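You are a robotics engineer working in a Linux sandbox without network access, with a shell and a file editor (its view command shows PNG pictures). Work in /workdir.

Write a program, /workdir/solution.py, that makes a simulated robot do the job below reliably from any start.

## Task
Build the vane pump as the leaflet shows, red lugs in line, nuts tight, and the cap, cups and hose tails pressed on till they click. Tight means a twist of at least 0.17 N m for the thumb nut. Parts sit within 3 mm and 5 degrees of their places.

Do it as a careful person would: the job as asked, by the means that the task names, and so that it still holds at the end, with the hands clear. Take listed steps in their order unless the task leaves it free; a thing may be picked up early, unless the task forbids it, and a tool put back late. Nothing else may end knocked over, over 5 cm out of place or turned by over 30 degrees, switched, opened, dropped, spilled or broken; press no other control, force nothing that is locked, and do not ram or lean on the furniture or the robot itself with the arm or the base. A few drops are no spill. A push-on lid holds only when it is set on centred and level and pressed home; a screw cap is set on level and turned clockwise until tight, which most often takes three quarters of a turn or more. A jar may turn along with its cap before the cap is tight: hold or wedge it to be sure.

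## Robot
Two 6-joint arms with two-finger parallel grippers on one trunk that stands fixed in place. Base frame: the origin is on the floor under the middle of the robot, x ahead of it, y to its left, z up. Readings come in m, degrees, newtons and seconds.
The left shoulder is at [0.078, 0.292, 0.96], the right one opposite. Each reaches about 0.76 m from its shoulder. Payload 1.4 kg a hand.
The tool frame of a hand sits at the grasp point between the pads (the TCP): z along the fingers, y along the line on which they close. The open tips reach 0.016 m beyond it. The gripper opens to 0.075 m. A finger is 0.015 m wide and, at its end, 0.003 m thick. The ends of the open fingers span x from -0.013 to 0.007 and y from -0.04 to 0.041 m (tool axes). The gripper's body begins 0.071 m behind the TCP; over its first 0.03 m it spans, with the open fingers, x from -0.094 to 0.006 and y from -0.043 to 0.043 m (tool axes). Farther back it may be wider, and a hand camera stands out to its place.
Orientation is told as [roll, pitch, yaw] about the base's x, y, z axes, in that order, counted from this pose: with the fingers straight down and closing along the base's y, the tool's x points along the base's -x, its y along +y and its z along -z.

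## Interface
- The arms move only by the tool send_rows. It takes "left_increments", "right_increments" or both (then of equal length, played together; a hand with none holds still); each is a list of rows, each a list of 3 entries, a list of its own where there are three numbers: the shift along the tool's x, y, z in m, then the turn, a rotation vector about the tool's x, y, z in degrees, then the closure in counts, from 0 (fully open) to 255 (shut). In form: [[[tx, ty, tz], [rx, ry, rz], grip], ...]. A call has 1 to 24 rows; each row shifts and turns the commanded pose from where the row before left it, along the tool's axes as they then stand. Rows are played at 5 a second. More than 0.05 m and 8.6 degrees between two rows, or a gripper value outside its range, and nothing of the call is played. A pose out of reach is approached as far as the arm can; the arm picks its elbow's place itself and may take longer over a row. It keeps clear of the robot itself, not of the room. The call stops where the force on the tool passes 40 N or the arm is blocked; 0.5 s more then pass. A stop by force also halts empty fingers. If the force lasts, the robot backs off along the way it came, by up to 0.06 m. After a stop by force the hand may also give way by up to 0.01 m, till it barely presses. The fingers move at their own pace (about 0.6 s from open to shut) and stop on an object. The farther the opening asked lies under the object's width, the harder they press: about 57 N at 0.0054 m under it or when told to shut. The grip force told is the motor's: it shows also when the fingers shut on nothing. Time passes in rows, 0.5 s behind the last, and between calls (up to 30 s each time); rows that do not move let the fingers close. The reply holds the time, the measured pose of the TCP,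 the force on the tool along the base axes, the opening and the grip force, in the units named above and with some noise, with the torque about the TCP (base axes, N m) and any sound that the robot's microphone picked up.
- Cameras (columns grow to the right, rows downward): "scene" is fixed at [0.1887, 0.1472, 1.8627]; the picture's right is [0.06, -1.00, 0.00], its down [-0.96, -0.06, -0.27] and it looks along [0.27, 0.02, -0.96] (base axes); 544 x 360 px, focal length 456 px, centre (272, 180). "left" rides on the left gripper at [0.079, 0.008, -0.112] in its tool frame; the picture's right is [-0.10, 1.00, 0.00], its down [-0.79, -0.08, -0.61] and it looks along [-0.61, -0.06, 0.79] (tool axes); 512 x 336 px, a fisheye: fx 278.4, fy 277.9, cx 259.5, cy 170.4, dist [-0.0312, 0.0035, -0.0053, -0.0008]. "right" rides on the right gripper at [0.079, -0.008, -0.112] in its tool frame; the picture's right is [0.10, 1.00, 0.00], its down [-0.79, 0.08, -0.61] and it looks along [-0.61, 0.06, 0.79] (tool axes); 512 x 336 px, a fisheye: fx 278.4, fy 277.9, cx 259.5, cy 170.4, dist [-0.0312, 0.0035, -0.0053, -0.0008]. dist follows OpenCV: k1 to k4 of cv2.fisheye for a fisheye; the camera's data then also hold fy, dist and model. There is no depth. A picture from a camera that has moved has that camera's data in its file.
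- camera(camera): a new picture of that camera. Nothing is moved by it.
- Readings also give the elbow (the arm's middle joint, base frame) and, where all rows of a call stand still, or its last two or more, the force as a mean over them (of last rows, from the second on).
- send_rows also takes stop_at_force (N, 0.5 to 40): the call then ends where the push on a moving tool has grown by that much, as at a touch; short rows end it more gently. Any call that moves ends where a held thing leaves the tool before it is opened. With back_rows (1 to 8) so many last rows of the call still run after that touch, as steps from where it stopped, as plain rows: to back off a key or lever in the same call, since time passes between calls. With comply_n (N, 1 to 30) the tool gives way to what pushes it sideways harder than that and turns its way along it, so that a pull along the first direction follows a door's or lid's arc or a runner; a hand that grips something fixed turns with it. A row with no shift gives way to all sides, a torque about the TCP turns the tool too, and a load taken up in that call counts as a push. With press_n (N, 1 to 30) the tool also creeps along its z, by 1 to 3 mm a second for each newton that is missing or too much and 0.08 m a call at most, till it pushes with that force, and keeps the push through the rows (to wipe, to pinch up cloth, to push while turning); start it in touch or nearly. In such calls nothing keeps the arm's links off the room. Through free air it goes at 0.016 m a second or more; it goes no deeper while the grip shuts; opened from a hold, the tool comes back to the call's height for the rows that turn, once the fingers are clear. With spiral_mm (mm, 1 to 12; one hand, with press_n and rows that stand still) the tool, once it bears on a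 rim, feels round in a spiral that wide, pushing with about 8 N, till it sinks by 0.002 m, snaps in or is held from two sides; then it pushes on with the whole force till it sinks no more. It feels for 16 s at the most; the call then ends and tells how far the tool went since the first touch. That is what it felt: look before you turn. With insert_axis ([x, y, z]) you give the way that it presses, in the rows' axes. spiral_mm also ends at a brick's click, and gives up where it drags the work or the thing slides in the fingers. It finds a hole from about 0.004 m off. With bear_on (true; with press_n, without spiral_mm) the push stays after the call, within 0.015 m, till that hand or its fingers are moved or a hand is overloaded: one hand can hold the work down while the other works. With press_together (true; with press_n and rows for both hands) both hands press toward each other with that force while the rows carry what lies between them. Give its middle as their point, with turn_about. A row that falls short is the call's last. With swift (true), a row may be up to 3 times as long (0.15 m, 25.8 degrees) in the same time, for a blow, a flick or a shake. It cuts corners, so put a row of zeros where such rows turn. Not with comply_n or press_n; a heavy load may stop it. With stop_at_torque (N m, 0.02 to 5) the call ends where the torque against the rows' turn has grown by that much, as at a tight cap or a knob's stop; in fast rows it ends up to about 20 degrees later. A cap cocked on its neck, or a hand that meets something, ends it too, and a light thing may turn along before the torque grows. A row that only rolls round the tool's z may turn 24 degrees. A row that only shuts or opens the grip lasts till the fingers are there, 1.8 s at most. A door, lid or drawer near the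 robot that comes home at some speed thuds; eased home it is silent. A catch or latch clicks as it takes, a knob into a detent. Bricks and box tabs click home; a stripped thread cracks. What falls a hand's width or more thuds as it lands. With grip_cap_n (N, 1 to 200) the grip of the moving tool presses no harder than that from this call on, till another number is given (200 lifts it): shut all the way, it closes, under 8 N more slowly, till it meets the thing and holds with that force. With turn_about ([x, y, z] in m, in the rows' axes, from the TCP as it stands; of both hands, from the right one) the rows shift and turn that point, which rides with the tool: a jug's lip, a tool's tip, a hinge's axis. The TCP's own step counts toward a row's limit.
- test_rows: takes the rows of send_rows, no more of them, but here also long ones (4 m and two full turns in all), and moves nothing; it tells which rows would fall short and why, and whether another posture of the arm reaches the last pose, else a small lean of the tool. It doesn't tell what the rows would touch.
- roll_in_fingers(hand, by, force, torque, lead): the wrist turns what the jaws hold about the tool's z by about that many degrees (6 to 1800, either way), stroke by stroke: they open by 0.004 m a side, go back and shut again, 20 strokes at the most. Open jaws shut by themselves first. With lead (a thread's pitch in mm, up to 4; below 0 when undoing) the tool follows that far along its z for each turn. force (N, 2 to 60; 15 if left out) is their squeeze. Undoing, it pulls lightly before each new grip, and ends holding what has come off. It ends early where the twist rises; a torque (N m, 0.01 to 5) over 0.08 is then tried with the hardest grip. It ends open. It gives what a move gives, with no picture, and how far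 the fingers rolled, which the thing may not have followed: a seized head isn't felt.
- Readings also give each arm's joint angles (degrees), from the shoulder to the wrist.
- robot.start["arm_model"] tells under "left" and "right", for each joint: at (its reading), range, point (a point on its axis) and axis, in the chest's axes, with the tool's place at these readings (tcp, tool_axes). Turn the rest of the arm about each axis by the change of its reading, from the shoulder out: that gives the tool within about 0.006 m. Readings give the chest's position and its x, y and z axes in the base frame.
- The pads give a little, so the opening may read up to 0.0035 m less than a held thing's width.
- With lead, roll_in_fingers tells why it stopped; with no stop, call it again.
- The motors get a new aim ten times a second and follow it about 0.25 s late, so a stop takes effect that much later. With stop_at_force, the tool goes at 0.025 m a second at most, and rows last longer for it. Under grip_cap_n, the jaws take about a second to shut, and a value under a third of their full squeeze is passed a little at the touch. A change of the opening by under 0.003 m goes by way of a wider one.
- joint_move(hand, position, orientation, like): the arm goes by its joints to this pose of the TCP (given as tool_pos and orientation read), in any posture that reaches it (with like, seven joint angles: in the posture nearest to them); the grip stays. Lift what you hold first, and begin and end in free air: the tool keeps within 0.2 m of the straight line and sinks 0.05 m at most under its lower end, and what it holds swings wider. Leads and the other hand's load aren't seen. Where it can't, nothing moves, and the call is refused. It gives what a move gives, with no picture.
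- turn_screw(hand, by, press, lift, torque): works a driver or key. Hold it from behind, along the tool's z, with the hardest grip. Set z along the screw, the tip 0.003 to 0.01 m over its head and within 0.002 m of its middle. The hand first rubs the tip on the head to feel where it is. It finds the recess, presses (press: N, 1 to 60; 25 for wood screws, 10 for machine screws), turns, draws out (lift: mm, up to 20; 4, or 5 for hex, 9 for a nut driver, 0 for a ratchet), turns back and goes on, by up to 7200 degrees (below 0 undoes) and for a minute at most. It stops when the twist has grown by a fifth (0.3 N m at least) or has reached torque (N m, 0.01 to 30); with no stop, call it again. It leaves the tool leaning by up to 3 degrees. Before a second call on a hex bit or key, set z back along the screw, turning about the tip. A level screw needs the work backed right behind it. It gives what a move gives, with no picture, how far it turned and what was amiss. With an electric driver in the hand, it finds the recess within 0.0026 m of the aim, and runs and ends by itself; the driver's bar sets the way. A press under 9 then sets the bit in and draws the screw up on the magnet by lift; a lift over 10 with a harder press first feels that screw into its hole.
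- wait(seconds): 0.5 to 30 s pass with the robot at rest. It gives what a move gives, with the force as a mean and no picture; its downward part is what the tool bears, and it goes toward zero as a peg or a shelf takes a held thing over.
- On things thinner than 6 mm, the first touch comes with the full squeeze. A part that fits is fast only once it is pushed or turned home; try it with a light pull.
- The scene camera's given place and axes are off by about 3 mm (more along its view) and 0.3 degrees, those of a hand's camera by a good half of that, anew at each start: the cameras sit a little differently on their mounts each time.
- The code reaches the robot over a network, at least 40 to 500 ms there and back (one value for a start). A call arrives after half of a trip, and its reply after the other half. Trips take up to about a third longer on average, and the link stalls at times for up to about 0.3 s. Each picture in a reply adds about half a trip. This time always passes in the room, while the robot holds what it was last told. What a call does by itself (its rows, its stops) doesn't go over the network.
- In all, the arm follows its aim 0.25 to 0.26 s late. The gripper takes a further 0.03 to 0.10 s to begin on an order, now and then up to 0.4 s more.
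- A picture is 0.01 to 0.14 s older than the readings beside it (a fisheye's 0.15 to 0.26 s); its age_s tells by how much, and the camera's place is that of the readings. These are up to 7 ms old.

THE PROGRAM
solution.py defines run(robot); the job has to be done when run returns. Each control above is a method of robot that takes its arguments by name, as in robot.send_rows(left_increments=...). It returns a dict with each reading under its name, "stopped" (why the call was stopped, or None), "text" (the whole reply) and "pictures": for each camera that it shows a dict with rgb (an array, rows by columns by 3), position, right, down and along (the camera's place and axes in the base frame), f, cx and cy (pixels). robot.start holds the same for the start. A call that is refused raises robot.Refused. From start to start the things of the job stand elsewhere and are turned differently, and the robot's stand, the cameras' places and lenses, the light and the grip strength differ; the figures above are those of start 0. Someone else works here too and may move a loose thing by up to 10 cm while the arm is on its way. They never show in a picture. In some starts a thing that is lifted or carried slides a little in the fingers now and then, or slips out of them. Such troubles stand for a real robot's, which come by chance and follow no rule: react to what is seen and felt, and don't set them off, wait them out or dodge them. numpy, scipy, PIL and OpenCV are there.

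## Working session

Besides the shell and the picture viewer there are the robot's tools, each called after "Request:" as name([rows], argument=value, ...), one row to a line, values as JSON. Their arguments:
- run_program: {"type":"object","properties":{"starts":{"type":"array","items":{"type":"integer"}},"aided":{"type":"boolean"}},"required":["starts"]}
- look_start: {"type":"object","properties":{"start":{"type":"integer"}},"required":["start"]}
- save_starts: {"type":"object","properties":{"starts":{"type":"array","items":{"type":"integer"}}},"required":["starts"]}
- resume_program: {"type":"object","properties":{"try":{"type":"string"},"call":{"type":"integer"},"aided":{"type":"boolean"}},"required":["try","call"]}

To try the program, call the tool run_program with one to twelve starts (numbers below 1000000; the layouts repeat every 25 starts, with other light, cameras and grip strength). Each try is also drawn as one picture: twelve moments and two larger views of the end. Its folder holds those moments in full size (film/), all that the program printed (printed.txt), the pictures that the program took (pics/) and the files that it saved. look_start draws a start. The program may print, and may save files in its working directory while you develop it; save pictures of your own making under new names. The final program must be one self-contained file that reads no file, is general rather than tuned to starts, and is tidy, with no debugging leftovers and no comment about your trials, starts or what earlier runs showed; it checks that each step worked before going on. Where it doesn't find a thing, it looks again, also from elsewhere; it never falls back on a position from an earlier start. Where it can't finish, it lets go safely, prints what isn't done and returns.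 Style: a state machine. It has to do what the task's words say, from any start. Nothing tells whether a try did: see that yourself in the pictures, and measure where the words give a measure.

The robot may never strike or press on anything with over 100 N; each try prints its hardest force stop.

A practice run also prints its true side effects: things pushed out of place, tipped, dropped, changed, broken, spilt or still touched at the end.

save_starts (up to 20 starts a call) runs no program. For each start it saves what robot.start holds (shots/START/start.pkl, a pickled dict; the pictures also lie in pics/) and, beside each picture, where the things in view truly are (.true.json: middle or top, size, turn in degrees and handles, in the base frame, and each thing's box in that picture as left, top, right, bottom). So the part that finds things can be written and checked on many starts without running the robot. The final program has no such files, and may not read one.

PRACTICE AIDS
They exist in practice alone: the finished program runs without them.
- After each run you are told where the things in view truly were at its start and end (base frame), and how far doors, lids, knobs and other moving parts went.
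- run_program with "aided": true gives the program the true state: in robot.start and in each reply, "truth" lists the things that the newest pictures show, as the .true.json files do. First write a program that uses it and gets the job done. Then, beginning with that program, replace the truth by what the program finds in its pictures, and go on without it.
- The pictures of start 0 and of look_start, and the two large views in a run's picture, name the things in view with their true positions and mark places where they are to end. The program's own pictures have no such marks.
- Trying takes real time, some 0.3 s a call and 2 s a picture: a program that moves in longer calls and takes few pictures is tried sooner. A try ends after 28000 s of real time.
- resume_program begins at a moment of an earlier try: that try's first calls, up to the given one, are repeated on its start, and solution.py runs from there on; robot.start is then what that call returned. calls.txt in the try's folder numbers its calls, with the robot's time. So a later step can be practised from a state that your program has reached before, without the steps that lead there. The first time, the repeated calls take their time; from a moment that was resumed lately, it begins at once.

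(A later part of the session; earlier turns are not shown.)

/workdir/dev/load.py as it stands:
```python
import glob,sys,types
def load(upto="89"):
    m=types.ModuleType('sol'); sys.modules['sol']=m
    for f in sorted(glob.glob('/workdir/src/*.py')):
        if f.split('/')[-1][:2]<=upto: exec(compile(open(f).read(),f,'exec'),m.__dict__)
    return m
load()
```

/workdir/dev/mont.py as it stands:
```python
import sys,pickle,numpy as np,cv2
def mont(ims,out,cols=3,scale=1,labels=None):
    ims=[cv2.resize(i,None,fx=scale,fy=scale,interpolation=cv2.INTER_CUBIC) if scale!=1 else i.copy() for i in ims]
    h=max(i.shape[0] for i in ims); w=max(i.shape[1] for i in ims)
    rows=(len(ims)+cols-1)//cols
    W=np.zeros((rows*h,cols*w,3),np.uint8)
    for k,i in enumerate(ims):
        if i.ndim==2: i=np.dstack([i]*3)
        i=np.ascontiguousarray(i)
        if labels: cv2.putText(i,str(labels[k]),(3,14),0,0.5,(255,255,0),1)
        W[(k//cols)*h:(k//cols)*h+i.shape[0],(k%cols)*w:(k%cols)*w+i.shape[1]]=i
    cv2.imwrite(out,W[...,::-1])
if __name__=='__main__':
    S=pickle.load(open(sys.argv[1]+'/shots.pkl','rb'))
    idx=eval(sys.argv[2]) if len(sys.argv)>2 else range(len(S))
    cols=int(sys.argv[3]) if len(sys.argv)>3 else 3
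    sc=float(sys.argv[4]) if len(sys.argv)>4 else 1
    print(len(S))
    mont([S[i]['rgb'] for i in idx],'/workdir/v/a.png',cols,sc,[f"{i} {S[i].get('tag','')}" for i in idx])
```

View /workdir/v/a.png

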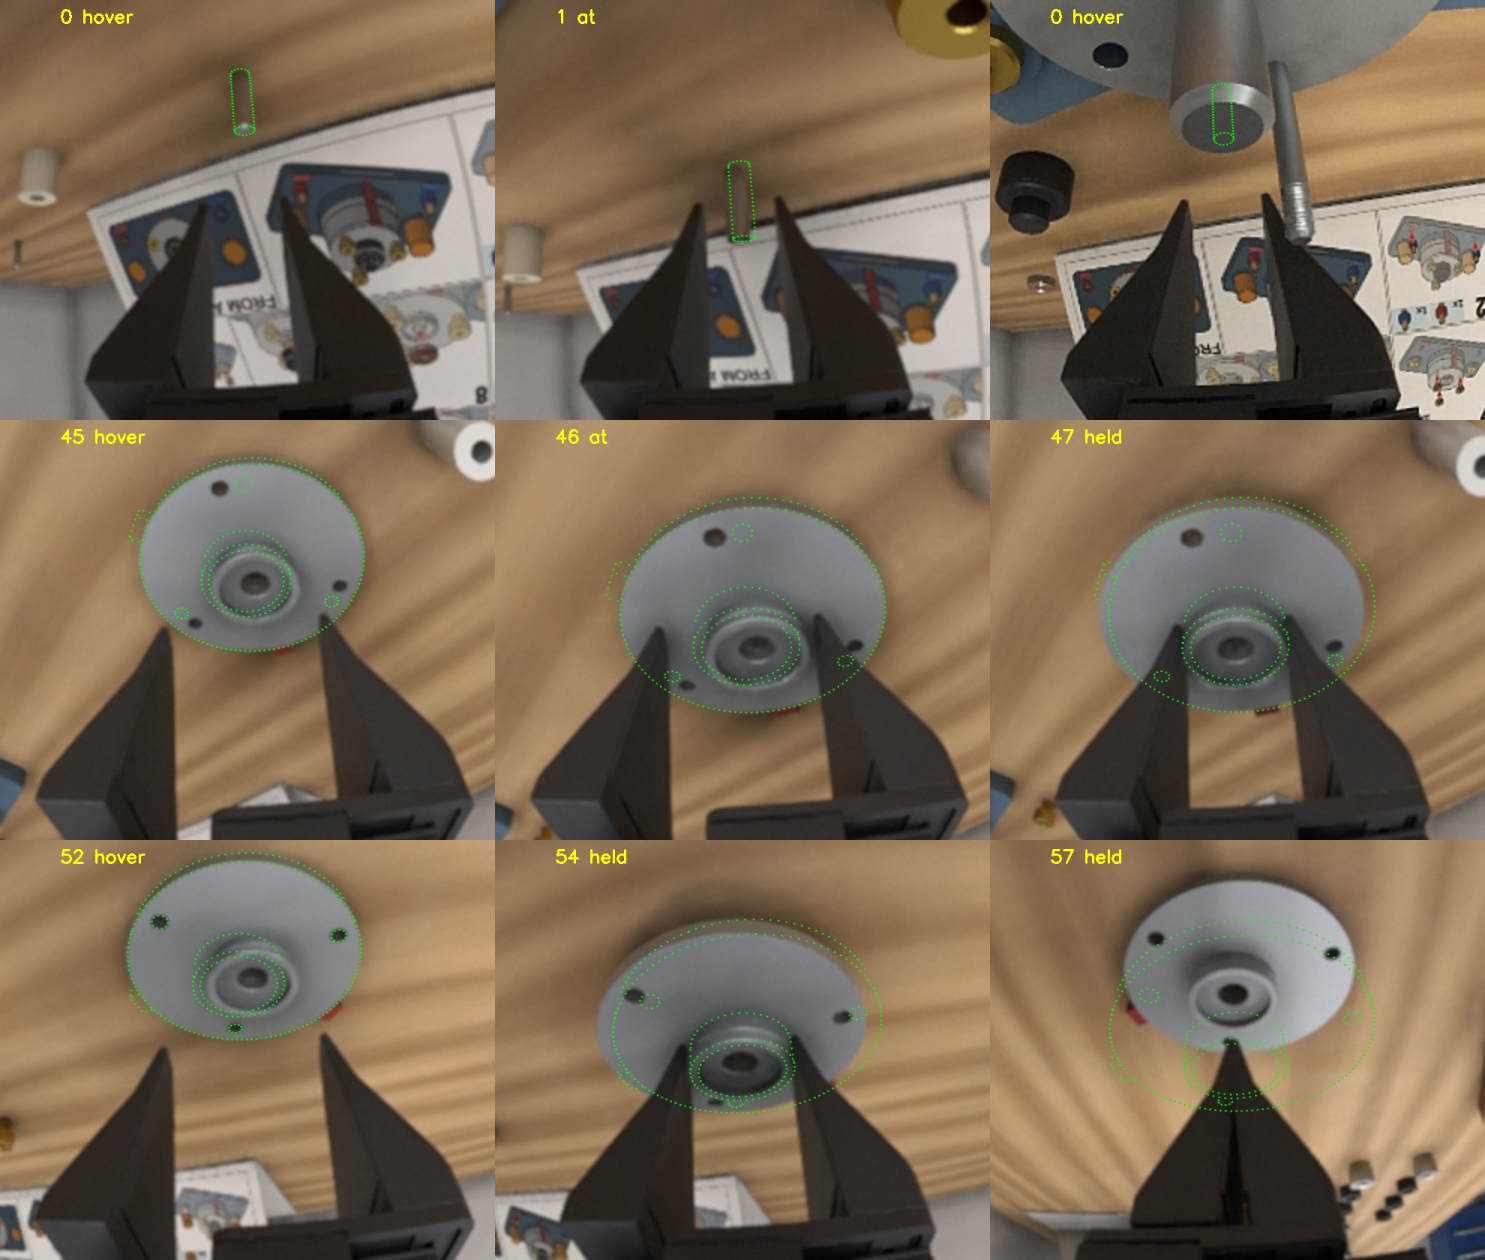

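```bash
cd /workdir; f() { awk "/^## $2 /{f=1} /^## $(($2+1)) /{f=0} f" runs/048_start$1/log.txt | grep -v 'heights\|  truth\|settle\|hover \[\|  pump 0' | cut -c1-150 | head -$3; echo; }; f 58 19 84; f 62 19 60;  f 72 19 30
```

```text
## 19 red hose tail right [0.7 0.1 0.7 0. ] [ 38.  18. 138.   9.  82. -18.] at [ 278.2 -108.5  761.4] rest 0 
# APPROACH t 1748.2 call 848 cpu 152 rss 201
   hover 0.41 0.67/136 [-0.   2.5 -0.5 -0.1] miss [2.  0.4 0.9]
     shot 116 hover
# GRASP t 1755.8 call 852 cpu 152 rss 201
   at 0.66/144 [-0.   0.9  0.5  0.5]
     shot 117 at
   closed 18.4 31.6 [-0.3 -0.9 -0.2]
   held 0.59/103 [-0.1 -0.6  0.  -0.4  0.2  0.2] 0.61/103 [-0.1 -1.6  0.  -0.1  0.1 -0.3]
     shot 118 held
# CARRY t 1763.7 call 859 cpu 152 rss 201
   goal lift 0.0 True [0.6 0.6] slide 0.5
# INSERT t 1767.1 call 860 cpu 152 rss 201
   held 0.61/88 [ 0.  -0.3 -0.  -0.1 -0.1  0. ] 0.62/88 [ 0.  -0.8 -0.   0.2 -0.1 -0.5]
     shot 119 over
   way ['0.2@0', '0.5@-45', '0.6@45'] [ 29.  33. 102.  29.  84. -13.]
   try (0, 0) [-4.4  0.4 -0.8] [-0.5 -0.6 -2.7] [ 9.8  1.  -0.  -1.9  0.8  0.3]
   try (-2, 0) [-6.2  1.  -0.9] [ 5.6  0.5 -4.5] [13.1  0.8 -1.6 -2.6  1.7  0.2]
   try (0, 2.5) [-3.5  2.7 -3.4] [ 9.4  3.  -5.9] [14.5  2.1 -2.4 -2.7  1.2 -0. ]
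   try (0, -2.5) [-3.2 -2.  -4.3] [ 9.7 -1.5 -4.8] [15.9 -1.5 -2.2 -2.9  0.1 -0.3]
# CARRY t 1796.9 call 878 cpu 153 rss 201
   goal lift 0.0 True [1.2 1.2] slide 0.5
# INSERT t 1801.3 call 880 cpu 153 rss 201
   held 0.28/96 [ 0.1 -0.  -0.1  0.4  0.6 -0.1] 0.37/106 [ 0.3 -1.9 -0.   3.6 -0.4  9.5]
     shot 120 over
   way ['0.5@0', '1.1@45', '1.3@-45'] [ 27.  37.  95.  42.  73. -59.]
   try (0, 0) [-1.4 -2.  -4.6] [ 9.2 -2.9 -4.6] [ 9.7 -5.9 -2.6 -1.5 -0.3 -1.5]
   try (-2, 0) [-4.4 -1.1 -4.8] [ 7.3 -0.7 -4.5] [ 9.4 -2.5 -2.8 -1.4 -0.5 -0.9]
   try (0, 2.5) [-4.4  0.2 -4.5] [13.   2.2 -5.3] [13.   2.2 -5.3  6.3 -0.8 -0.5]
   try (0, -2.5) [-3.2 -4.7 -4.6] [ 8.8 -4.9 -4.7] [10.5 -8.  -2.6 -1.4 -0.5 -1.3]
# CARRY t 1832.3 call 899 cpu 154 rss 201
   goal lift 0.0 True [2.5 2.5] slide 0.7
# INSERT t 1835.7 call 901 cpu 154 rss 201
   held 0.25/86 [ 0.   0.1 -0.   0.1  0.2 -0. ] 0.37/109 [-0.1 -3.2  0.1  3.1 -0.7  9.8]
     shot 121 over
   way ['0.4@0', '0.9@45', '1.2@-45'] [ 28.  35.  98.  37.  75. -43.]
   try (0, 0) [-0.9  0.4 -4.3] [ 8.4  0.5 -4.4] [ 6.1  0.7 -3.1 -1.4 -0.4 -0. ]
   try (-2, 0) [-4.3  0.  -4.4] [ 5.8  1.5 -4.2] [ 7.7  0.7 -3.  -1.6 -0.3  0.1]
   try (0, 2.5) [-3.1  3.8 -4.4] [ 7.9  3.6 -4.3] [ 8.1  3.1 -3.2 -1.6 -0.1  0.2]
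   try (0, -2.5) [-4.4 -1.2 -4.5] [ 7.1 -2.2 -4.2] [ 9.8 -0.7 -2.7 -2.  -0.2  0.1]
# CARRY t 1867.8 call 921 cpu 155 rss 201
   goal lift 0.0 False [4.7 3.8] slide 1.0
# SET_DOWN t 1873.2 call 923 cpu 156 rss 201
   held 0.22/103 [-0.   0.   0.   0.   0.1 -0. ] 0.30/123 [ 0.2  1.6 -0.   3.4 -0.7 10. ]
     shot 122 down
   down [-0.  -0.7 -2.2]
# CHOOSE t 1879.7 call 929 cpu 156 rss 201
## 19 red hose tail right [1.8 0.  1.8 0. ] [ 48.  39. 100.  34.  89.   6.] at [310.   -5.7 761.5] rest 0 
# APPROACH t 1879.7 call 929 cpu 156 rss 201
   hover 0.26 0.34/119 [-0.  -6.6 -7.5 -1.5] miss [0.7 0.3 0.9]
     shot 123 hover
# CHOOSE t 1883.7 call 933 cpu 156 rss 201
## 19 red hose tail right [1.8 0.  1.8 0. ] [ 48.  38. 103.  32.  89.   6.] at [303.4 -13.1 760. ] rest 0 
# APPROACH t 1883.7 call 933 cpu 157 rss 201
   hover 0.29 0.37/130 [-0.  -2.3 -0.8 -0.5] miss [ 0.6  0.3 -2.5]
     shot 124 hover
# GRASP t 1886.6 call 936 cpu 157 rss 201
   at 0.35/137 [ 0.  -0.1  0.3 -0.4]
     shot 125 at
   closed 0.0 22.3 [ 0.5 -0.5  4.7]
# CHOOSE t 1895.8 call 943 cpu 157 rss 201
## 19 red hose tail right [1.8 0.  1.8 0. ] [ 48.  38. 104.  32.  89.   6.] at [300.9 -13.7 759.1] rest 0 
# APPROACH t 1895.8 call 943 cpu 157 rss 201
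   hover 0.35 0.44/132 [ 0.   2.8 -2.  -0.2] miss [1.2 0.6 2.2]
     shot 126 hover
# GRASP t 1898.5 call 946 cpu 157 rss 201
   at 0.34/137 [-0.   0.8  0.5 -0.7]
     shot 127 at
   !! ['stopped in row 1 (right hand): the held thing left the tool; the commanded pose is now the measured one']
   closed 0.0 36.0 [-0.5 -0.3  5.6]
# SEARCH t 1908.4 call 954 cpu 157 rss 201
   SEARCH 1 of 1 gone ['red hose tail(304,-15,18)r0/0.00'] new ['red hose tail(304,-14,8)r2/0.56']
# CHOOSE t 1938.2 call 980 cpu 169 rss 201
## 19 red hose tail right [10.5  0.5  inf  1. ] [ 48.  39. 105.  29.  89.   4.] at [304.7 -14.5 748.8] rest 2 
# APPROACH t 1938.2 call 980 cpu 170 rss 201
   hover 0.59 0.67/144 [-0.1  1.5  1.9  0. ] miss [1.2 1.7 2.2]
     shot 128 hover
# GRASP t 1955.5 call 983 cpu 170 rss 201
   at 0.75/138 [ 0.2  0.5 -0.1  1.2]
     shot 129 at
   closed 18.8 32.1 [-0.5 -0.5 -0.4]
   held 0.65/94 [-0.   0.4 -0.  -0.6  0.3 -0.4] 0.65/94 [ 0.   0.7  0.  -0.4  0.3 -0.7]
     shot 130 held
# CARRY t 1963.2 call 990 cpu 171 rss 201

## 19 red hose tail right [0.7 0.  0.6 0. ] [20. 43. 94. 20. 91.  5.] at [ 498.8 -142.   762.3] rest 0 
# APPROACH t 1963.8 call 836 cpu 139 rss 202
   hover 0.40 0.60/136 [ 0.  -0.9 -1.  -1.2] miss [ 1.2 -1.5  1.3]
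     shot 107 hover
# GRASP t 1971.9 call 840 cpu 140 rss 202
   at 0.66/146 [-0.   0.6  0.1 -0.1]
     shot 108 at
   closed 18.5 32.2 [-1.1 -0.5  0.2]
   held 0.56/105 [-0.1 -0.3  0.1 -1.  -0.1 -0.3] 0.57/102 [-0.3 -1.2  0.1 -0.8 -0.1 -0.7]
     shot 109 held
# CARRY t 1982.2 call 847 cpu 140 rss 202
   goal lift 0.0 True [0.6 0.6] slide 1.1
# INSERT t 1986.2 call 848 cpu 140 rss 202
   held 0.55/86 [-0.  -0.3  0.   0.  -0.   0. ] 0.56/87 [ 0.1 -1.2 -0.1  0.3  0.  -0.4]
     shot 110 over
   way ['0.2@0', '0.5@-45', '0.5@45'] [38. 48. 75. 33. 87. -6.]
     lags [-0.5 -0.9 -1.1]
   try (0, 0) [-1.8  0.6 -1.2] [ 7.7  0.9 -1. ] [12.2  1.4 -1.  -2.4 -0.  -0.2]
   try (-2, 0) [-5.5 -0.7 -1.1] [-1.   0.3 -3.4] [ 8.1  1.2  0.2 -1.5  0.3 -0.1]
   try (0, 2.5) [-3.4  2.2 -1.2] [ 2.3  1.5 -4.8] [11.   0.5 -1.1 -2.3  0.9 -0.3]
   try (0, -2.5) [-3.8 -2.1 -2.2] [ 6.5 -0.9 -4.9] [11.3  1.  -1.4 -2.2  0.3 -0.1]
# CARRY t 2029.2 call 871 cpu 141 rss 202
   goal lift 0.0 True [1.1 1.1] slide 1.1
# INSERT t 2034.2 call 873 cpu 141 rss 202
   held 0.25/83 [ 0.  -0.2  0.  -1.1 -0.4 -0.4] 0.32/76 [ 0.1 -7.5 -0.  -0.8 -0.3  0.6]
     shot 111 over
   way ['0.4@0', '0.6@-45', '1.0@45'] [ 37.  51.  68.  45.  74. -51.]
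   try (0, 0) [-5.7  0.3  0.4] [ 3.5  1.7 -0.7] [13.4  6.3  1.8 -2.3  0.6  1.1]
   try (-2, 0) [-7.  -0.2  1.3] [ 2.7  1.6 -0.8] [12.4  6.   1.5 -2.3  0.4  1.1]
   try (0, 2.5) [-3.1  5.2 -1.5] [ 1.8  2.9 -2.8] [ 0.4  4.6 -2.5 -0.2  0.2  0.1]
   try (0, -2.5) [-5.  -3.6  2.2] [12.7 -0.3  0.2] [12.7 -0.3  0.2  6.4  0.3  0.6]
# CARRY t 2078.1 call 897 cpu 142 rss 202
   goal lift 0.0 True [2.3 2.3] slide 2.3
# INSERT t 2083.1 call 899 cpu 142 rss 202
   held 0.28/81 [-0.  -0.1  0.   0.1 -0.1  0.2] 0.35/80 [  0.3 -10.4  -0.1   0.8   0.7   1.3]
     shot 112 over
   way ['0.2@0', '0.5@-45', '0.5@45'] [38. 47. 75. 34. 87. -6.]
   try (0, 0) [-3.   1.8 -1.9] [ 5.7  0.2 -4.8] [ 9.9  1.3 -1.  -1.8  0.5 -0.1]
   try (-2, 0) [-7.2 -0.4 -2.1] [ 5.6  2.3 -4.8] [10.6  2.2 -0.8 -2.1  0.6 -0.2]
   try (0, 2.5) [-4.4  3.1 -2. ] [ 6.2  2.6 -5.2] [10.5  2.4 -1.4 -1.9  0.6 -0.1]
   try (0, -2.5) [-2.9 -2.2 -2.4] [ 6.8 -1.7 -2.4] [11.4  0.4 -1.2 -2.2  0.3 -0. ]
# CARRY t 2120.0 call 918 cpu 143 rss 202
   goal lift 0.0 False [4.7 2.7] slide 2.2
# SET_DOWN t 2125.3 call 920 cpu 144 rss 202
   held 0.21/96 [ 0.  -0.1 -0.  -0.5  0.   0. ] 0.25/110 [ 0.3 -3.5 -0.1  4.2  0.8  7.1]
     shot 113 down
   down [-0.4  1.  -0.7]
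# CHOOSE t 2134.0 call 926 cpu 144 rss 202
## 19 red hose tail right [2.2 0.7 1.5 0. ] [ 15.  38. 112. -14.  90.   0.] at [ 537.1 -174.   761.5] rest 0 
# APPROACH t 2134.0 call 926 cpu 144 rss 202
   hover 0.09 0.11/145 [ -0.  -10.5  -2.2  -1.8] miss [ 0.7 -1.  -2.1]
     shot 114 hover
# SEARCH t 2139.3 call 930 cpu 144 rss 202
   SEARCH 1 of 1 gone ['red hose tail(537,-174,21)r0/0.00'] new ['red hose tail(512,-178,9)r2/0.56']
# CHOOSE t 2180.2 call 956 cpu 152 rss 202
## 19 red hose tail right [9.2 1.9 7.2 2.4] [ 15.  36. 121. -21.  89.  -1.] at [ 512.  -178.5  749.2] rest 2 
# APPROACH t 2180.2 call 956 cpu 153 rss 202
   hover 0.44 0.52/118 [-1.1 -0.4 -0.1  0.6] miss [-1.9  0.2 -1.4]
     shot 115 hover
# GRASP t 2194.9 call 959 cpu 153 rss 202

## 19 red hose tail right [0.5 0.3 0.3 0. ] [40. 44. 96. 12. 87. -3.] at [427.   18.3 761.2] rest 0 
# APPROACH t 1616.4 call 745 cpu 59 rss 198
   hover 0.54 0.68/142 [ 0.   0.   3.1 -0.8] miss [-0.2  0.2  0.8]
     shot 102 hover
# GRASP t 1625.6 call 749 cpu 60 rss 198
   at 0.71/145 [ 0.  -0.1 -0.1  0.9]
     shot 103 at
   closed 18.3 33.4 [ 0.1 -1.1 -0.7]
   held 0.64/107 [ 0.1 -0.5 -0.1 -0.6  0.3 -0. ] 0.66/106 [ 0.2 -2.  -0.1 -0.3  0.3 -0.6]
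     shot 104 held
# CARRY t 1635.3 call 757 cpu 60 rss 198
   goal lift 0.0 True [0.2 0.2] slide 0.6
# INSERT t 1638.8 call 758 cpu 60 rss 198
   held 0.61/95 [ 0.1 -0.4 -0.   0.  -0.  -0.1] 0.63/95 [ 0.  -1.7  0.   0.3 -0.1 -0.7]
     shot 105 over
   way ['0.5@0', '0.8@45', '0.9@-45'] [34. 53. 68. 31. 92.  5.]
   !! ['stopped in row 6 (right hand): the held thing left the tool; the commanded pose is now the measured one']
INSERT was interrupted: stopped in row 6 (right hand): the held thing left the tool; the commanded pose is now the measured one
# RECOVER t 1648.4 call 765 cpu 61 rss 198
# SEARCH t 1650.7 call 766 cpu 61 rss 198
   SEARCH 1 of 1 gone [] new ['red hose tail(434,-29,8)r2/0.51']
# CHOOSE t 1684.8 call 793 cpu 69 rss 198
## 19 red hose tail right [10.6  1.2  inf  1. ] [35. 57. 70. 45. 93. 18.] at [434.4 -29.5 748.8] rest 2 
# APPROACH t 1684.8 call 793 cpu 70 rss 198
   hover 0.60 0.69/146 [-0.8  0.4  1.5 -0.7] miss [-0.1  1.   2.1]
     shot 106 hover
# GRASP t 1699.9 call 796 cpu 71 rss 198
   at 0.53/137 [ 1.   0.3 -0.1  1. ]
     shot 107 at
   closed 18.7 33.2 [0.8 0.8 0.8]
```

```bash
cd /workdir; sed -n 95,433p src/10_geo.py; cat dev/shots.py
```

```text
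        a = np.arange(count) * 2 * math.pi / count
        out = np.stack([np.cos(a), np.sin(a), 0 * a], 1)
        self.edges.append(((out * r + [x, y, z]) * MM, np.cross(UP, out), -out * dark, np.full(count, weight)))
        return self

    def line(self, a, b, weight=1.0, dark=(0, 0, 0)):
        a, b = np.array(a, float), np.array(b, float)
        count = max(2, int(np.linalg.norm(b - a) / self.spacing + 0.01))
        t = (np.arange(count)[:, None] + 0.5) / count
        self.edges.append(((a + t * (b - a)) * MM, np.tile(unit(b - a), (count, 1)),
                           np.tile(np.array(dark, float), (count, 1)), np.full(count, weight)))
        return self

    def outline(self, corners, z, weight=1.0, dark=0):
        """corners run anticlockwise."""
        for a, b in zip(corners, corners[1:] + corners[:1]):
            inward = unit(np.array([a[1] - b[1], b[0] - a[0], 0.0]))
            self.line((*a, z), (*b, z), weight, inward * dark)
        return self

    def cylinder(self, x, y, r, z0, z1, top=1.0, side=1.0, foot=1.0, bore=None):
        """top, side and foot weigh its edges; bore is (x, y, r) of a hole that one can see through."""
        self.rounds.append((x * MM, y * MM, r * MM, z0 * MM, z1 * MM, side, bore and [v * MM for v in bore]))
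        for z, weight in ((z1, top), (z0, foot)):
            if weight:
                self.circle(x, y, r, z, weight)
        return self

    def prism(self, corners, z0, z1, top=1.0, side=1.0, foot=1.0):
        self.prisms.append((np.array(corners, float) * MM, z0 * MM, z1 * MM))
        for z, weight in ((z1, top), (z0, foot)):
            if weight:
                self.outline(corners, z, weight)
        for corner in corners if side else ():
            self.line((*corner, z0), (*corner, z1), side)
        return self

    def add(self, other, T):
        """Joins another shape that stands upright at T."""
        def moved(*plan):
            return carry(T, [*plan, 0])[:2]

        z, R = T[2, 3], T[:3, :3]
        self.rounds += [(*moved(x, y), r, z0 + z, z1 + z, side, bore and [*moved(*bore[:2]), bore[2]])
                        for x, y, r, z0, z1, side, bore in other.rounds]
        self.prisms += [(np.array([moved(*c) for c in corners]), z0 + z, z1 + z) for corners, z0, z1 in other.prisms]
        self.edges += [(carry(T, points), runs @ R.T, dark @ R.T, weights) for points, runs, dark, weights in other.edges]
        return self

    def samples(self, eye):
        """Edge points, their directions, darker sides and weights, with the outlines seen from eye."""
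        edges = list(self.edges)
        for x, y, r, z0, z1, weight, _ in self.rounds:
            if not weight:
                continue
            distance = math.hypot(eye[0] - x, eye[1] - y)
            count = max(1, int((z1 - z0) / (self.spacing * MM) + 0.01))
            z = z0 + (np.arange(count) + 0.5) / count * (z1 - z0)
            for sign in (-1, 1):
                a = math.atan2(eye[1] - y, eye[0] - x) + sign * math.acos(min(1.0, r / max(distance, 1e-9)))
                points = np.stack([0 * z + x + r * math.cos(a), 0 * z + y + r * math.sin(a), z], 1)
                edges.append((points, np.tile(UP, (count, 1)), np.zeros((count, 3)), np.full(count, weight)))
        return [np.concatenate(column) for column in zip(*edges)]

    def pieces(self):
        """Corner points of convex pieces that make up the solids."""
        rim = np.array([flat(a)[:2] for a in range(0, 361, 15)])
        plans = list(self.prisms)
        for x, y, r, z0, z1, _, bore in self.rounds:
            outer = rim * r + [x, y]
            if bore:
                inner = rim * bore[2] + bore[:2]
                plans += [(np.r_[outer[k:k + 2], inner[k:k + 2]], z0, z1) for k in range(len(rim) - 1)]
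            else:
                plans.append((outer, z0, z1))
        for corners, z0, z1 in plans:
            yield np.c_[np.tile(corners, (2, 1)), np.repeat([z0, z1], len(corners))]

    def spans(self, start, step, grow):
        """For each solid, the range of t in which start + t * step is inside it."""
        step = np.where(np.abs(step) < 1e-9, 1e-9, step)

        def between(z0, z1):
            a, b = (z0 - grow - start[:, 2]) / step[:, 2], (z1 + grow - start[:, 2]) / step[:, 2]
            return np.minimum(a, b), np.maximum(a, b)

        def within(x, y, r):
            ox, oy = start[:, 0] - x, start[:, 1] - y
            a = step[:, 0] ** 2 + step[:, 1] ** 2
            b = (ox * step[:, 0] + oy * step[:, 1]) / a
            square = b * b - (ox * ox + oy * oy - r * r) / a
            root = np.where(square > 0, np.sqrt(np.abs(square)), -1e6)
            return -b - root, -b + root

        for x, y, r, z0, z1, _, bore in self.rounds:
            (a, b), (c, d) = between(z0, z1), within(x, y, r + grow)
            enter, leave = np.maximum(a, c), np.minimum(b, d)
            if bore:
                c, d = within(bore[0], bore[1], bore[2] - grow)
                yield enter, np.minimum(leave, c)
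                yield np.maximum(enter, d), leave
            else:
                yield enter, leave
        for corners, z0, z1 in self.prisms:
            enter, leave = between(z0, z1)
            for a, b in zip(corners, np.roll(corners, -1, 0)):
                out = unit(np.array([b[1] - a[1], a[0] - b[0]]))
                rate = step[:, :2] @ out
                t = (grow - (start[:, :2] - a) @ out) / np.where(np.abs(rate) < 1e-12, 1e-12, rate)
                enter = np.where(rate < 0, np.maximum(enter, t), enter)
                leave = np.where(rate < 0, leave, np.minimum(leave, t))
            yield enter, leave

    def upper_side(self, T):
        """Some points well inside the outline on what faces up when the shape lies at T, in its own frame."""
        corners = carry(T, np.concatenate(list(self.pieces())))
        axes = [np.arange(a, b, MM) for a, b in zip(corners.min(0), corners.max(0))]
        start = carry(inverse(T), np.stack(np.meshgrid(axes[0], axes[1], [corners[:, 2].max()]), -1).reshape(-1, 3))
        down = np.tile(-T[2, :3], (len(start), 1))
        depth = np.min([np.where(a < b, a, np.inf) for a, b in self.spans(start, down, -1.2 * MM)], 0)
        hit = np.random.default_rng(0).permutation(np.flatnonzero(np.isfinite(depth)))[:80]
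        return start[hit] + down[hit] * (depth[hit, None] - 1.2 * MM)

    def hides(self, points, eye, grow=-0.1 * MM, skip=0.0):
        """Which points lie behind this shape as seen from eye, leaving out the first skip metres."""
        step = eye - points
        first = skip / np.linalg.norm(step, axis=1)
        hidden = np.zeros(len(points), bool)
        for enter, leave in self.spans(points, step, grow):
            hidden |= np.maximum(enter, first) < np.minimum(leave, 1)
        return hidden


def rectangle(x0, x1, y0, y1):
    return [(x0, y0), (x1, y0), (x1, y1), (x0, y1)]


# ---------------------------------------------------------------- pictures

class Picture:
    """A camera's picture; eye is the camera's pose (right, down, along) as best known."""

    def __init__(self, data):
        self.rgb = np.ascontiguousarray(data["rgb"])
        self.size = self.rgb.shape[:2]
        self.focal = np.array([data["f"], data.get("fy", data["f"])])
        self.centre = np.array([data["cx"], data["cy"]]) - 0.5
        self.dist = np.asarray(data["dist"], float) if data.get("model") == "fisheye" else None
        axes = np.stack([data["right"], data["down"], data["along"]], 1)
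        self.eye = pose(data["position"], Rotation.from_matrix(axes).as_matrix())
        lit = cv2.morphologyEx((self.rgb.max(2) > 2).astype(np.uint8), cv2.MORPH_CLOSE, np.ones((9, 9)))
        self.free = cv2.erode(lit, np.ones((7, 7)), borderValue=0) > 0
        self.wood = np.zeros(3, np.float32)

    def tones(self):
        smooth = cv2.GaussianBlur(self.rgb.astype(np.float32), (0, 0), 0.6)
        return smooth @ np.float32([[0.3, 1, -1], [0.5, 0, 2], [0.2, -1, -1]])

    def hues_of(self, rgb):
        """How much bluer, greener and brighter than the bench's wood these colours are, as logarithms."""
        return np.log(np.asarray(rgb, np.float32) + 8) @ np.float32([[-1, -0.5, 0], [0, 1, 1], [1, -0.5, 0]]) - self.wood

    def bent(self, angle):
        return angle * (1 + sum(k * angle ** (2 * i + 2) for i, k in enumerate(self.dist)))

    def pixels(self, local):
        """Pixels of points given in the camera's axes."""
        if self.dist is None:
            return self.centre + self.focal * local[..., :2] / np.maximum(local[..., 2:], 1e-6)
        r = np.maximum(np.hypot(local[..., 0], local[..., 1]), 1e-12)
        angle = np.arctan2(r, local[..., 2])
        radius = self.bent(np.minimum(angle, 1.3)) + np.maximum(angle - 1.3, 0)
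        return self.centre + self.focal * local[..., :2] * (radius / r)[..., None]

    def project(self, points):
        return self.pixels(carry(inverse(self.eye), points))

    def rays(self, pixels):
        """Directions of sight through these pixels, in the base frame."""
        xy = (np.asarray(pixels, float) - self.centre) / self.focal
        r = np.maximum(np.linalg.norm(xy, axis=-1, keepdims=True), 1e-9)
        angle = np.arctan(r) if self.dist is None else r.copy()
        for _ in range(0 if self.dist is None else 8):
            angle += r - self.bent(angle)
        return np.concatenate([xy / r * np.sin(angle), np.cos(angle)], -1) @ self.eye[:3, :3].T

    def on_level(self, pixels, z):
        rays = self.rays(pixels)
        return self.eye[:3, 3] + rays * (z - self.eye[2, 3]) / np.minimum(rays[..., 2:], -1e-3)

    def shows(self, pixels):
        x, y = np.round(pixels[..., 0]).astype(int), np.round(pixels[..., 1]).astype(int)
        inside = (x >= 0) & (y >= 0) & (x < self.size[1]) & (y < self.size[0])
        return inside & self.free[np.clip(y, 0, self.size[0] - 1), np.clip(x, 0, self.size[1] - 1)]

    def hide(self, points, margin):
        """Leaves the convex outline of these points out of all measuring."""
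        hull = cv2.convexHull(np.clip(np.round(self.project(points)), -2000, 2000).astype(np.int32))
        mask = cv2.fillConvexPoly(np.zeros(self.size, np.uint8), hull, 1)
        cv2.polylines(mask, [hull], True, 1, 2 * margin + 1)
        self.free = self.free & (mask == 0)

    def without_edges(self, shape, T):
        """The same picture with the edges of a known shape left out of all measuring."""
        points, runs = visible_edges(self, shape, T)[:2]
        ends = np.stack([self.project(carry(T, points + runs * step * MM)) for step in (-1.2, 1.2)], 1)
        other = copy.copy(self)
        other.free = self.free & (cv2.polylines(np.zeros(self.size, np.uint8), np.round(ends).astype(np.int32), False, 1, 2) == 0)
        return other

    def edges(self, corner, size):
        """How clearly an edge runs through each pixel of a window, for eight directions of its normal."""
        pixels = np.stack(np.meshgrid(*(c + np.arange(n) for c, n in zip(corner, size))), -1)
        field, shown = edge_field(read(self.tones, pixels), 0.04), self.shows(pixels)
        return [np.where(shown, np.clip(field @ np.float32([math.cos(a), math.sin(a)]), 0, 1) ** 3, np.float32(0.15))
                for a in np.arange(8) * math.pi / 4]


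def edge_field(tones, faint):
    """Each pixel's edge as a vector of length up to one, at twice the angle of its normal."""
    gx, gy = (cv2.Sobel(tones, -1, *d) / 8 / (tones[..., :1] + 30) for d in ((1, 0), (0, 1)))
    xx, xy, yy = (gx * gx).sum(2), (gx * gy).sum(2), (gy * gy).sum(2)
    return np.stack([xx - yy, 2 * xy], -1) / (xx + yy + faint ** 2)[..., None]


def read(image, pixels):
    """Values of an image between its pixels; pixels is an array of rows of (x, y)."""
    return cv2.remap(image, np.ascontiguousarray(pixels, np.float32), None, cv2.INTER_CUBIC,
                     borderMode=cv2.BORDER_REPLICATE)


# ---------------------------------------------------------------- fitting shapes to edges

def edge_offsets(picture, pixels, normals, dark, reach):
    """Colour steps across each edge point: their offsets in pixels and their strengths."""
    s = np.arange(-reach - 1, reach + 1.01, 0.5)
    along = normals[:, ::-1] * [-1, 1]
    line = pixels[:, None] + s[:, None] * normals[:, None]
    tones = sum(read(picture.tones, line + k * along[:, None]) for k in (-1, 0, 1)) / 3
    slope = tones[:, 2:] - tones[:, :-2]
    strength = np.where(slope[..., 0] * dark[:, None] > 0, 0, np.linalg.norm(slope, axis=2))
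    a, b, c = strength[:, :-2], strength[:, 1:-1], strength[:, 2:]
    peak = (b >= a) & (b > c)
    offsets = s[2:-2] + np.where(peak, 0.25 * (a - c) / np.minimum(a - 2 * b + c, -1e-9), 0)
    return offsets, np.where(peak, b / (tones[:, 2:-2, 0] + 30), 0)


def visible_edges(picture, shape, T, blockers=()):
    """The shape's edge points that nothing hides, in its own frame."""
    eye = carry(inverse(T), picture.eye[:3, 3])
    points, runs, dark, weights = shape.samples(eye)
    keep = ~shape.hides(points, eye) & ~shape.hides(points, eye, 0.8 * MM, 8 * MM)
    for other, place in blockers:
        into = inverse(place)
        keep &= ~other.hides(carry(into @ T, points), carry(into, picture.eye[:3, 3]), 1.2 * MM)
    return points[keep], runs[keep], dark[keep], weights[keep]


def edge_pixels(picture, T, points, runs, dark):
    pixels = picture.project(carry(T, points))
    normals = unit(picture.project(carry(T, points + runs * 1e-4)) - pixels)[:, ::-1] * [1, -1]
    return pixels, normals, np.sign(((picture.project(carry(T, points + dark * 1e-4)) - pixels) * normals).sum(1))


def best_shifts(picture, shape, T, reach, blockers=(), count=1, blur=1.0):
    """Turns of the shape about the camera that lay its edges best on the picture's: (score, pose)."""
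    points, runs, dark, weights = visible_edges(picture, shape, T, blockers)
    pixels, normals, _ = edge_pixels(picture, T, points, runs, dark)
    if len(pixels) < 4:
        return [(0.0, T)]
    bins = np.round(np.arctan2(normals[:, 1], normals[:, 0]) * 8 / math.pi).astype(int) % 8
    places = np.clip(np.round(pixels).astype(int), -reach - 1, np.array(picture.size[::-1]) + reach)
    maps = picture.edges(places.min(0) - reach, np.ptp(places, axis=0) + 2 * reach + 1)
    score = np.zeros((2 * reach + 1,) * 2, np.float32)
    for (x, y), k, weight in zip(places - places.min(0), bins, weights):
        score += weight * maps[k][y:y + 2 * reach + 1, x:x + 2 * reach + 1]
    score = cv2.GaussianBlur(score, (0, 0), blur) / max(weights.sum(), 1)
    peaks = np.argwhere(score >= cv2.dilate(score, np.ones((5, 5))))
    peaks = peaks[np.argsort(-score[tuple(peaks.T)])][:count]
    middle = pixels.mean(0)
    return [(float(score[y, x]), turned_about(T, swing(picture.rays(middle), picture.rays(
        middle + [x - reach, y - reach])), picture.eye[:3, 3])) for y, x in peaks]


def spread(turns, slides, axes=np.eye(3)):
    """Covariance of a pose from its deviations in degrees about and mm along these axes."""
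    root = np.kron(np.eye(2), axes) * np.r_[turns, slides]
    return root @ root.T + 1e-8 * np.eye(6)


def twisted(T, twist, pivot):
    return shifted(turned_about(T, from_rotvec(np.radians(twist[:3])), pivot), twist[3:] * MM)


def twist_between(A, B, pivot):
    """The turn (degrees) about the pivot and the shift (mm) that take pose A to pose B."""
    D = B @ inverse(A)
    return np.r_[np.degrees(to_rotvec(D[:3, :3])), (carry(D, pivot) - pivot) / MM]


class Fit:
    """A shape's pose, fitted to a picture's edges, given an expected pose and its spread about a pivot."""

    def __init__(self, picture, shape, expected, covariance, pivot=None, start=None, blockers=(), reach=4):
        self.pivot = expected[:3, 3] if pivot is None else pivot
        self.pose = expected if start is None else start
        self.support = self.seen = self.surprise = 0.0
        prior = self.prior = self.information = np.linalg.inv(covariance)
        widths = [w for w in (8, 6, 4, 3) if w <= reach] + [2, 2, 1.5, 1.5]
        for step, width in enumerate(widths):
            if step % 3 == 0:
                points, runs, dark, weights = visible_edges(picture, shape, self.pose, blockers)
            if len(points) < 4:
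                return
            pixels, normals, darker = edge_pixels(picture, self.pose, points, runs, dark)
            offsets, strength = edge_offsets(picture, pixels, normals, darker, math.ceil(width))
            pick = (np.sqrt(np.minimum(strength, 0.2)) * np.exp(-(offsets / width) ** 2)).argmax(1)[:, None]
            offsets, strength = (np.take_along_axis(v, pick, 1)[:, 0] for v in (offsets, strength))
            shown = weights * picture.shows(pixels)
            clear = np.clip((strength - 0.015) / 0.06, 0, 1)
            rates = np.stack([((picture.project(carry(twisted(self.pose, d, self.pivot), points)) - pixels)
                               * normals).sum(1) for d in np.eye(6) * 0.01], 1) / 0.01
            away = twist_between(expected, self.pose, self.pivot)
            change = np.zeros(6)
            for _ in range(3):
                left = offsets - rates @ change
                trust = shown * clear / (1 + (left / (0.3 * width)) ** 2) / 0.8
                self.information = prior + rates.T @ (rates * trust[:, None])
                change = np.linalg.solve(self.information, rates.T @ (trust * offsets) - prior @ away)
            self.pose = twisted(self.pose, change, self.pivot)
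            self.seen = float(shown.sum())
            self.support = float((shown * clear * np.exp(-(left / 0.9) ** 2)).sum() / max(self.seen, 1))
            self.surprise = math.sqrt((away + change) @ prior @ (away + change))

    @property
    def doubt(self):
        """Covariance of the fitted pose about the pivot, allowing for errors that neighbouring edge points share."""
        return np.linalg.inv(self.prior + (self.information - self.prior) / 4)
import load; from sol import *
import pickle,glob,sys,re
np.set_printoptions(linewidth=220,suppress=True,precision=1)
def shot(f):
    d=pickle.load(open(f,'rb')); p=Picture.__new__(Picture); D=d['pic']; p.rgb=cv2.imdecode(D.pop('png'),1); fr=D.pop('free'); p.__dict__.update(D)
    p.free=np.unpackbits(fr)[:p.size[0]*p.size[1]].reshape(p.size)>0; d['p']=p; d['seat']=SEATS[min(d['fitted'],19)]; d['f']=f
    return d
def shots(pattern,tag=None):
    for f in sorted(glob.glob('/workdir/runs/'+pattern+'/s*.pkl')):
        d=shot(f)
        if tag is None or d['tag']==tag: yield d
def true_pump(d):
    P=d['pump']; return pose([round(P[0,3]/.05)*.05+.0003,round((P[1,3]+.005)/.05)*.05-.005,TABLE+.0007])
def pump_shape(n):
    sh=base_shape()
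    for s in SEATS[:n]: sh.add(s.kind.shape,s.place)
    return sh
```

```bash
cd /workdir/dev; cat > ms.py <<'E'
import cv2,sys,glob
from mont import mont
L=eval(sys.argv[2]); box=eval(sys.argv[5]) if len(sys.argv)>5 else (270,0,790,520); sc=float(sys.argv[4])
mont([cv2.resize(cv2.imread('/workdir/runs/%s_start%s/s%03d.jpg'%(sys.argv[1],*e))[box[1]:box[3],box[0]:box[2],::-1],None,fx=sc,fy=sc,interpolation=cv2.INTER_AREA) for e in L],'/workdir/v/a.png',int(sys.argv[3]))
E
python ms.py 048 '[(58,118),(58,119),(58,120),(58,122),(62,109),(62,110),(62,111),(62,113)]' 4 0.9 '(340,0,720,420)'; cd ..; for s in 50 53 56 57 58 62 64 72; do echo "== $s"; awk '/^## 18 /{f=1} f' runs/048_start$s/log.txt | grep '^##\|try\|sink\|press\|heard\|felt' | cut -c1-110 | head -14; done | grep -v '^== xx' | head -120
```

```text
== 50
## 18 blue hose tail left [0.6 0.3 0.3 0. ] [ 24.  34. 115.   1.  86.  -4.] at [452.1 114.7 761.8] rest 0 
   try (0, 0) [-4.   0.3 -1.7] [-1.  -0.8 -3.3] [-1.3  0.4 -7.4  0.1 -0.1 -0. ]
   sink [-1.1  1.1  1.2  0.  -0.1  0.7] h 3.2 [-6.9  2.6  5.1]
   sink [-0.8  1.2 -0.  -0.  -0.3  1.2] h 2.0 [-3.   2.5  5.5]
   press 8 [ 0.7  0.9 -0.9 -0.4 -0.8  1.2] [-0.6  3.1  6.4] False
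   >> heard: snap
   press 12 [ 2.4  0.3 -2.3 -0.2 -0.3  0.8] [-0.6  1.3  5.9] True
## 19 red hose tail right [2.3 1.3 1.  0. ] [ 7. 72. 46. 14. 90. -2.] at [ 721.4 -224.6  763.5] rest 0 
   try (0, 0) [-4.8 -0.3 -0.4] [-0.1  0.1 -2.8] [-0.5 -1.8 -8.  -0.2  0.2 -0.2]
   >> heard: snap
   sink [-0.5 -2.5 -1.6 -0.1  0.2  0. ] h -0.6 [-4.3 -4.2  5.7]
== 53
## 18 blue hose tail right [0.8 0.  0.7 0. ] [-6. 55. 70. 46. 89. -7.] at [ 527.7 -351.5  762.7] rest 0 
   try (0, 0) [-5.  -0.1  0.1] [ 2.5 -1.9 -4. ] [ -0.1   0.  -10.6  -0.   -0.    0.4]
   >> heard: snap
   sink [ 0.5 -0.9  0.1  0.   0.3 -0.1] h 0.6 [-3.4 -3.1  3. ]
## 19 red hose tail right [1.5 1.3 0.3 0. ] [ -8.   6. 155.  17.  60. -84.] at [ 258.4 -279.4  761.2] rest 0 
   try (0, 0) [-4.8 -0.2 -0.6] [ 0.7  0.3 -2.5] [-1.4 -0.4 -5.1  0.5  1.1 -0.1]
   sink [-1.  -0.9  5.2  0.1  1.2 -0.6] h 6.4 [-10.3  -8.   12.1]
   sink [-1.  -1.2  5.   0.3  1.6 -1. ] h 6.1 [-6.  -6.  10.6]
   sink [ 0.2 -0.5  1.5  0.3  1.4 -1.4] h 2.6 [-6.1 -8.7  7.5]
   sink [-0.3 -0.5  1.   0.5  1.3 -1.6] h 2.1 [-7.2 -7.9  7.8]
   press 8 [ 0.5 -0.6  1.5  0.  -0.1 -1.6] [-0.1 -4.5  6.9] False
   press 12 [ 2.  -0.8  0.1 -0.1  0.1 -1.7] [-1.6 -5.7  8.9] False
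   press 16 [ 3.2 -0.8 -1.6  0.3 -0.5 -1.6] [-0.4 -3.9 12.8] False
   >> heard: snap
== 56
## 18 blue hose tail right [3.  0.7 2.3 0. ] [23. 68. 53. 16. 93.  6.] at [651.5 -63.8 761.6] rest 0 
## 18 blue hose tail left [0.5 0.3 0.3 0. ] [ 42.  34. 114.   1.  86.   0.] at [379.1  -1.2 761.5] rest 0 
   try (0, 0) [-2.9  0.6 -1.4] [-0.3 -0.6 -3.7] [-0.7 -0.8 -6.5  0.3 -0.4  0.1]
   sink [-0.4  0.7  2.6  0.2 -0.2  1. ] h 4.6 [-4.6  2.2  5.3]
   sink [-0.7  0.5  1.6  0.4 -0.   1.2] h 3.6 [-6.6  3.2  7.5]
   press 8 [ 1.8  0.1  0.5 -0.3 -0.5  1.3] [2.5 1.2 5.4] False
   press 12 [ 4.  -0.5 -0.8 -0.  -0.   0.7] [ 2.  -0.6  7.7] False
   press 16 [ 4.9 -0.8 -2.4 -0.  -0.1  0.7] [ 3.6 -0.1 12. ] False
   >> heard: snap
   felt [-1.   0.5 -0.1 -0.1  0.1 -0. ]
## 19 red hose tail right [0.5 0.3 0.3 0. ] [-10.  40. 102.   5.  91.   4.] at [ 534.3 -376.8  762.2] rest 0 
   try (0, 0) [-2.7 -0.2 -2.3] [ 2.6  1.7 -1.4] [ 5.3  0.7 -2.6 -1.2 -0.1 -0. ]
   try (-2, 0) [-6.  -0.2 -2.3] [-2.5 -0.2 -3.7] [-2.4  1.7 -7.1  0.5 -0.1  0. ]
   sink [-1.8  0.2  0.6  0.2 -0.  -1. ] h 2.6 [-6.4 -4.2  5.1]
== 57
## 18 blue hose tail right [3.1 1.3 1.8 0. ] [-2. 72. 46. 20. 90. -3.] at [ 702.7 -328.2  764.2] rest 0 
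   try (0, 0) [-1.1 -1.1 -3. ] [-0.2  1.4 -3.7] [-0.6 -0.8 -9.8 -0.1 -0.2 -0.1]
   >> heard: snap
   sink [-0.4 -1.2 -0.4 -0.  -0.1 -0.1] h 1.6 [-2.3 -5.5  6. ]
## 19 red hose tail right [0.5 0.3 0.3 0. ] [-19.  25. 130.  -1.  90.  -5.] at [ 403.2 -423.2  761.5] rest 0 
   try (0, 0) [-2.4 -0.7 -3.7] [-1.6  1.1 -4.3] [-1.7 -0.2 -8.   0.4  0.3 -0.1]
   sink [-1.1 -1.3  3.   0.3  0.8 -0.7] h 5.0 [-8.7 -6.9  8.6]
   press 8 [ 0.4 -0.5  0.3 -0.1 -0.  -1.2] [ 0.4 -2.4  7. ] False
   press 12 [ 1.3 -0.4 -0.6  0.1  0.3 -1.1] [ 1.6 -2.6 10. ] False
   press 16 [ 3.2 -0.4 -1.1 -0.3  0.9 -1. ] [-1.1 -2.6 14.4] False
   >> heard: snap
   felt [ 1.6 -2.  15.9  0.  -0.2 -0.1]
== 58
## 18 blue hose tail right [1.9 0.3 1.7 0. ] [ 5. 55. 73. 24. 92.  7.] at [ 596.8 -252.7  762.9] rest 0 
   try (0, 0) [-3.6 -0.8 -0.2] [ 1.8  2.4 -2.4] [-0.5  2.4 -7.8  0.5 -0.1  0.4]
   sink [-0.3  2.3 -0.6 -0.3  1.4  1.5] h 0.1 [-2.8 -2.3  2.8]
   >> heard: snap
   press 8 [ 0.6  1.7 -1.4 -1.1  2.4  0.7] [1.9 2.  8.2] True
## 19 red hose tail right [0.7 0.1 0.7 0. ] [ 38.  18. 138.   9.  82. -18.] at [ 278.2 -108.5  761.4] rest 0 
   try (0, 0) [-4.4  0.4 -0.8] [-0.5 -0.6 -2.7] [ 9.8  1.  -0.  -1.9  0.8  0.3]
   try (-2, 0) [-6.2  1.  -0.9] [ 5.6  0.5 -4.5] [13.1  0.8 -1.6 -2.6  1.7  0.2]
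   try (0, 2.5) [-3.5  2.7 -3.4] [ 9.4  3.  -5.9] [14.5  2.1 -2.4 -2.7  1.2 -0. ]
   try (0, -2.5) [-3.2 -2.  -4.3] [ 9.7 -1.5 -4.8] [15.9 -1.5 -2.2 -2.9  0.1 -0.3]
   try (0, 0) [-1.4 -2.  -4.6] [ 9.2 -2.9 -4.6] [ 9.7 -5.9 -2.6 -1.5 -0.3 -1.5]
   try (-2, 0) [-4.4 -1.1 -4.8] [ 7.3 -0.7 -4.5] [ 9.4 -2.5 -2.8 -1.4 -0.5 -0.9]
   try (0, 2.5) [-4.4  0.2 -4.5] [13.   2.2 -5.3] [13.   2.2 -5.3  6.3 -0.8 -0.5]
   try (0, -2.5) [-3.2 -4.7 -4.6] [ 8.8 -4.9 -4.7] [10.5 -8.  -2.6 -1.4 -0.5 -1.3]
== 62
## 18 blue hose tail right [4.7 1.  3.7 0. ] [ 3. 54. 82. -5. 88. -1.] at [ 660.3 -266.8  763.1] rest 0 
   try (0, 0) [-5.1 -3.4 -0.6] [-0.1  0.7 -2.6] [ -0.3  -0.4 -10.9  -0.2   0.1  -0.5]
   >> heard: snap
   sink [-0.9 -1.3 -1.4  0.4 -0.1 -0.2] h -0.2 [-1.7 -4.   4.1]
## 19 red hose tail right [0.7 0.  0.6 0. ] [20. 43. 94. 20. 91.  5.] at [ 498.8 -142.   762.3] rest 0 
   try (0, 0) [-1.8  0.6 -1.2] [ 7.7  0.9 -1. ] [12.2  1.4 -1.  -2.4 -0.  -0.2]
   try (-2, 0) [-5.5 -0.7 -1.1] [-1.   0.3 -3.4] [ 8.1  1.2  0.2 -1.5  0.3 -0.1]
   try (0, 2.5) [-3.4  2.2 -1.2] [ 2.3  1.5 -4.8] [11.   0.5 -1.1 -2.3  0.9 -0.3]
   try (0, -2.5) [-3.8 -2.1 -2.2] [ 6.5 -0.9 -4.9] [11.3  1.  -1.4 -2.2  0.3 -0.1]
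   try (0, 0) [-5.7  0.3  0.4] [ 3.5  1.7 -0.7] [13.4  6.3  1.8 -2.3  0.6  1.1]
   try (-2, 0) [-7.  -0.2  1.3] [ 2.7  1.6 -0.8] [12.4  6.   1.5 -2.3  0.4  1.1]
   try (0, 2.5) [-3.1  5.2 -1.5] [ 1.8  2.9 -2.8] [ 0.4  4.6 -2.5 -0.2  0.2  0.1]
   try (0, -2.5) [-5.  -3.6  2.2] [12.7 -0.3  0.2] [12.7 -0.3  0.2  6.4  0.3  0.6]
   try (0, 0) [-3.   1.8 -1.9] [ 5.7  0.2 -4.8] [ 9.9  1.3 -1.  -1.8  0.5 -0.1]
== 64
## 18 blue hose tail left [0.5 0.3 0.3 0. ] [ 39.  32. 117.   1.  87.  -5.] at [389.3  34.1 762. ] rest 0 
   try (0, 0) [-3.4  0.4 -0.7] [-0.7  0.3 -2.6] [-1.1  0.3 -5.5  0.3 -0.   0. ]
   sink [-0.6  1.8  3.6  0.4 -0.5  0.8] h 4.9 [-6.8  5.   8.1]
   sink [-0.7  1.8  3.5  0.5 -0.6  0.7] h 4.8 [-7.   4.5  8.5]
   press 8 [ 3.2  1.5  2.7 -0.6 -0.   0.7] [2.5 0.4 7.7] False
   press 12 [ 4.1  1.8  0.7 -0.   0.4  0.7] [ 2.8 -0.4  6.5] False
   press 16 [ 5.6  1.6 -1.3 -0.1 -0.8  0.6] [ 1.9 -0.5 11.5] False
   >> heard: snap
   felt [ 1.3  0.  -0.1  0.2 -0.   0.3]
## 19 red hose tail right [0.5 0.3 0.3 0. ] [ 17.  13. 148. -14.  92.   0.] at [ 362.9 -218.   763. ] rest 0 
   try (0, 0) [-2.1 -0.4 -2.1] [-1.3  0.5 -3.4] [-1.7 -0.5 -6.3  0.4  0.3 -0.2]
   sink [-1.1 -1.6  3.3  0.2  0.5 -0.9] h 5.3 [-4.4 -4.5  7.6]
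   sink [-0.6 -1.1  2.2  0.4  0.5 -0.9] h 4.2 [-5.1 -5.7  7.5]
   press 8 [ 2.9 -1.2  1.9 -0.6 -0.2 -0.6] [ 1.5 -0.6  7. ] False
== 72
## 18 blue hose tail left [0.5 0.3 0.3 0. ] [ 38.  24. 131.  -7.  87.  -5.] at [357.9  67.7 761.2] rest 0 
   try (0, 0) [-1.2  0.6 -1.3] [ 0.   0.1 -3.3] [-0.4  2.  -7.1  0.2 -0.4  0.1]
   sink [ 0.   1.6  2.2  0.1 -0.2  0.6] h 4.1 [-4.3  1.7  5.4]
   sink [-0.3  1.8 -0.6  0.5  0.4  1.2] h 1.3 [-2.8  2.3  5. ]
   >> heard: snap
   press 8 [ 0.8  2.2 -1.2 -0.1  0.1  1.7] [1.4 0.7 2.3] True
   >> heard: pop
   >> heard: snap
## 19 red hose tail right [0.5 0.3 0.3 0. ] [40. 44. 96. 12. 87. -3.] at [427.   18.3 761.2] rest 0 
## 19 red hose tail right [10.6  1.2  inf  1. ] [35. 57. 70. 45. 93. 18.] at [434.4 -29.5 748.8] rest 2 
## 19 red hose tail right [5.1 2.9 2.3 0.6] [ 47.  62.  75.  68. 110. -38.] at [ 353.5 -112.5  749.8] rest 2 
   try (0, 0) [-3.5 -0.4  0. ] [11.5 -0.5 -0. ] [11.5 -0.5 -0.   7.  -1.2  0. ]
   try (-2, 0) [-6.2  1.2  0.3] [ 2.6  0.4 -0.3] [-2.3  1.  -2.2  0.4  0.3  0.6]
   try (0, 2.5) [-4.   2.9 -0.5] [ 1.9  1.5 -2.1] [-2.3  1.  -9.   0.5  0.3 -0. ]
```

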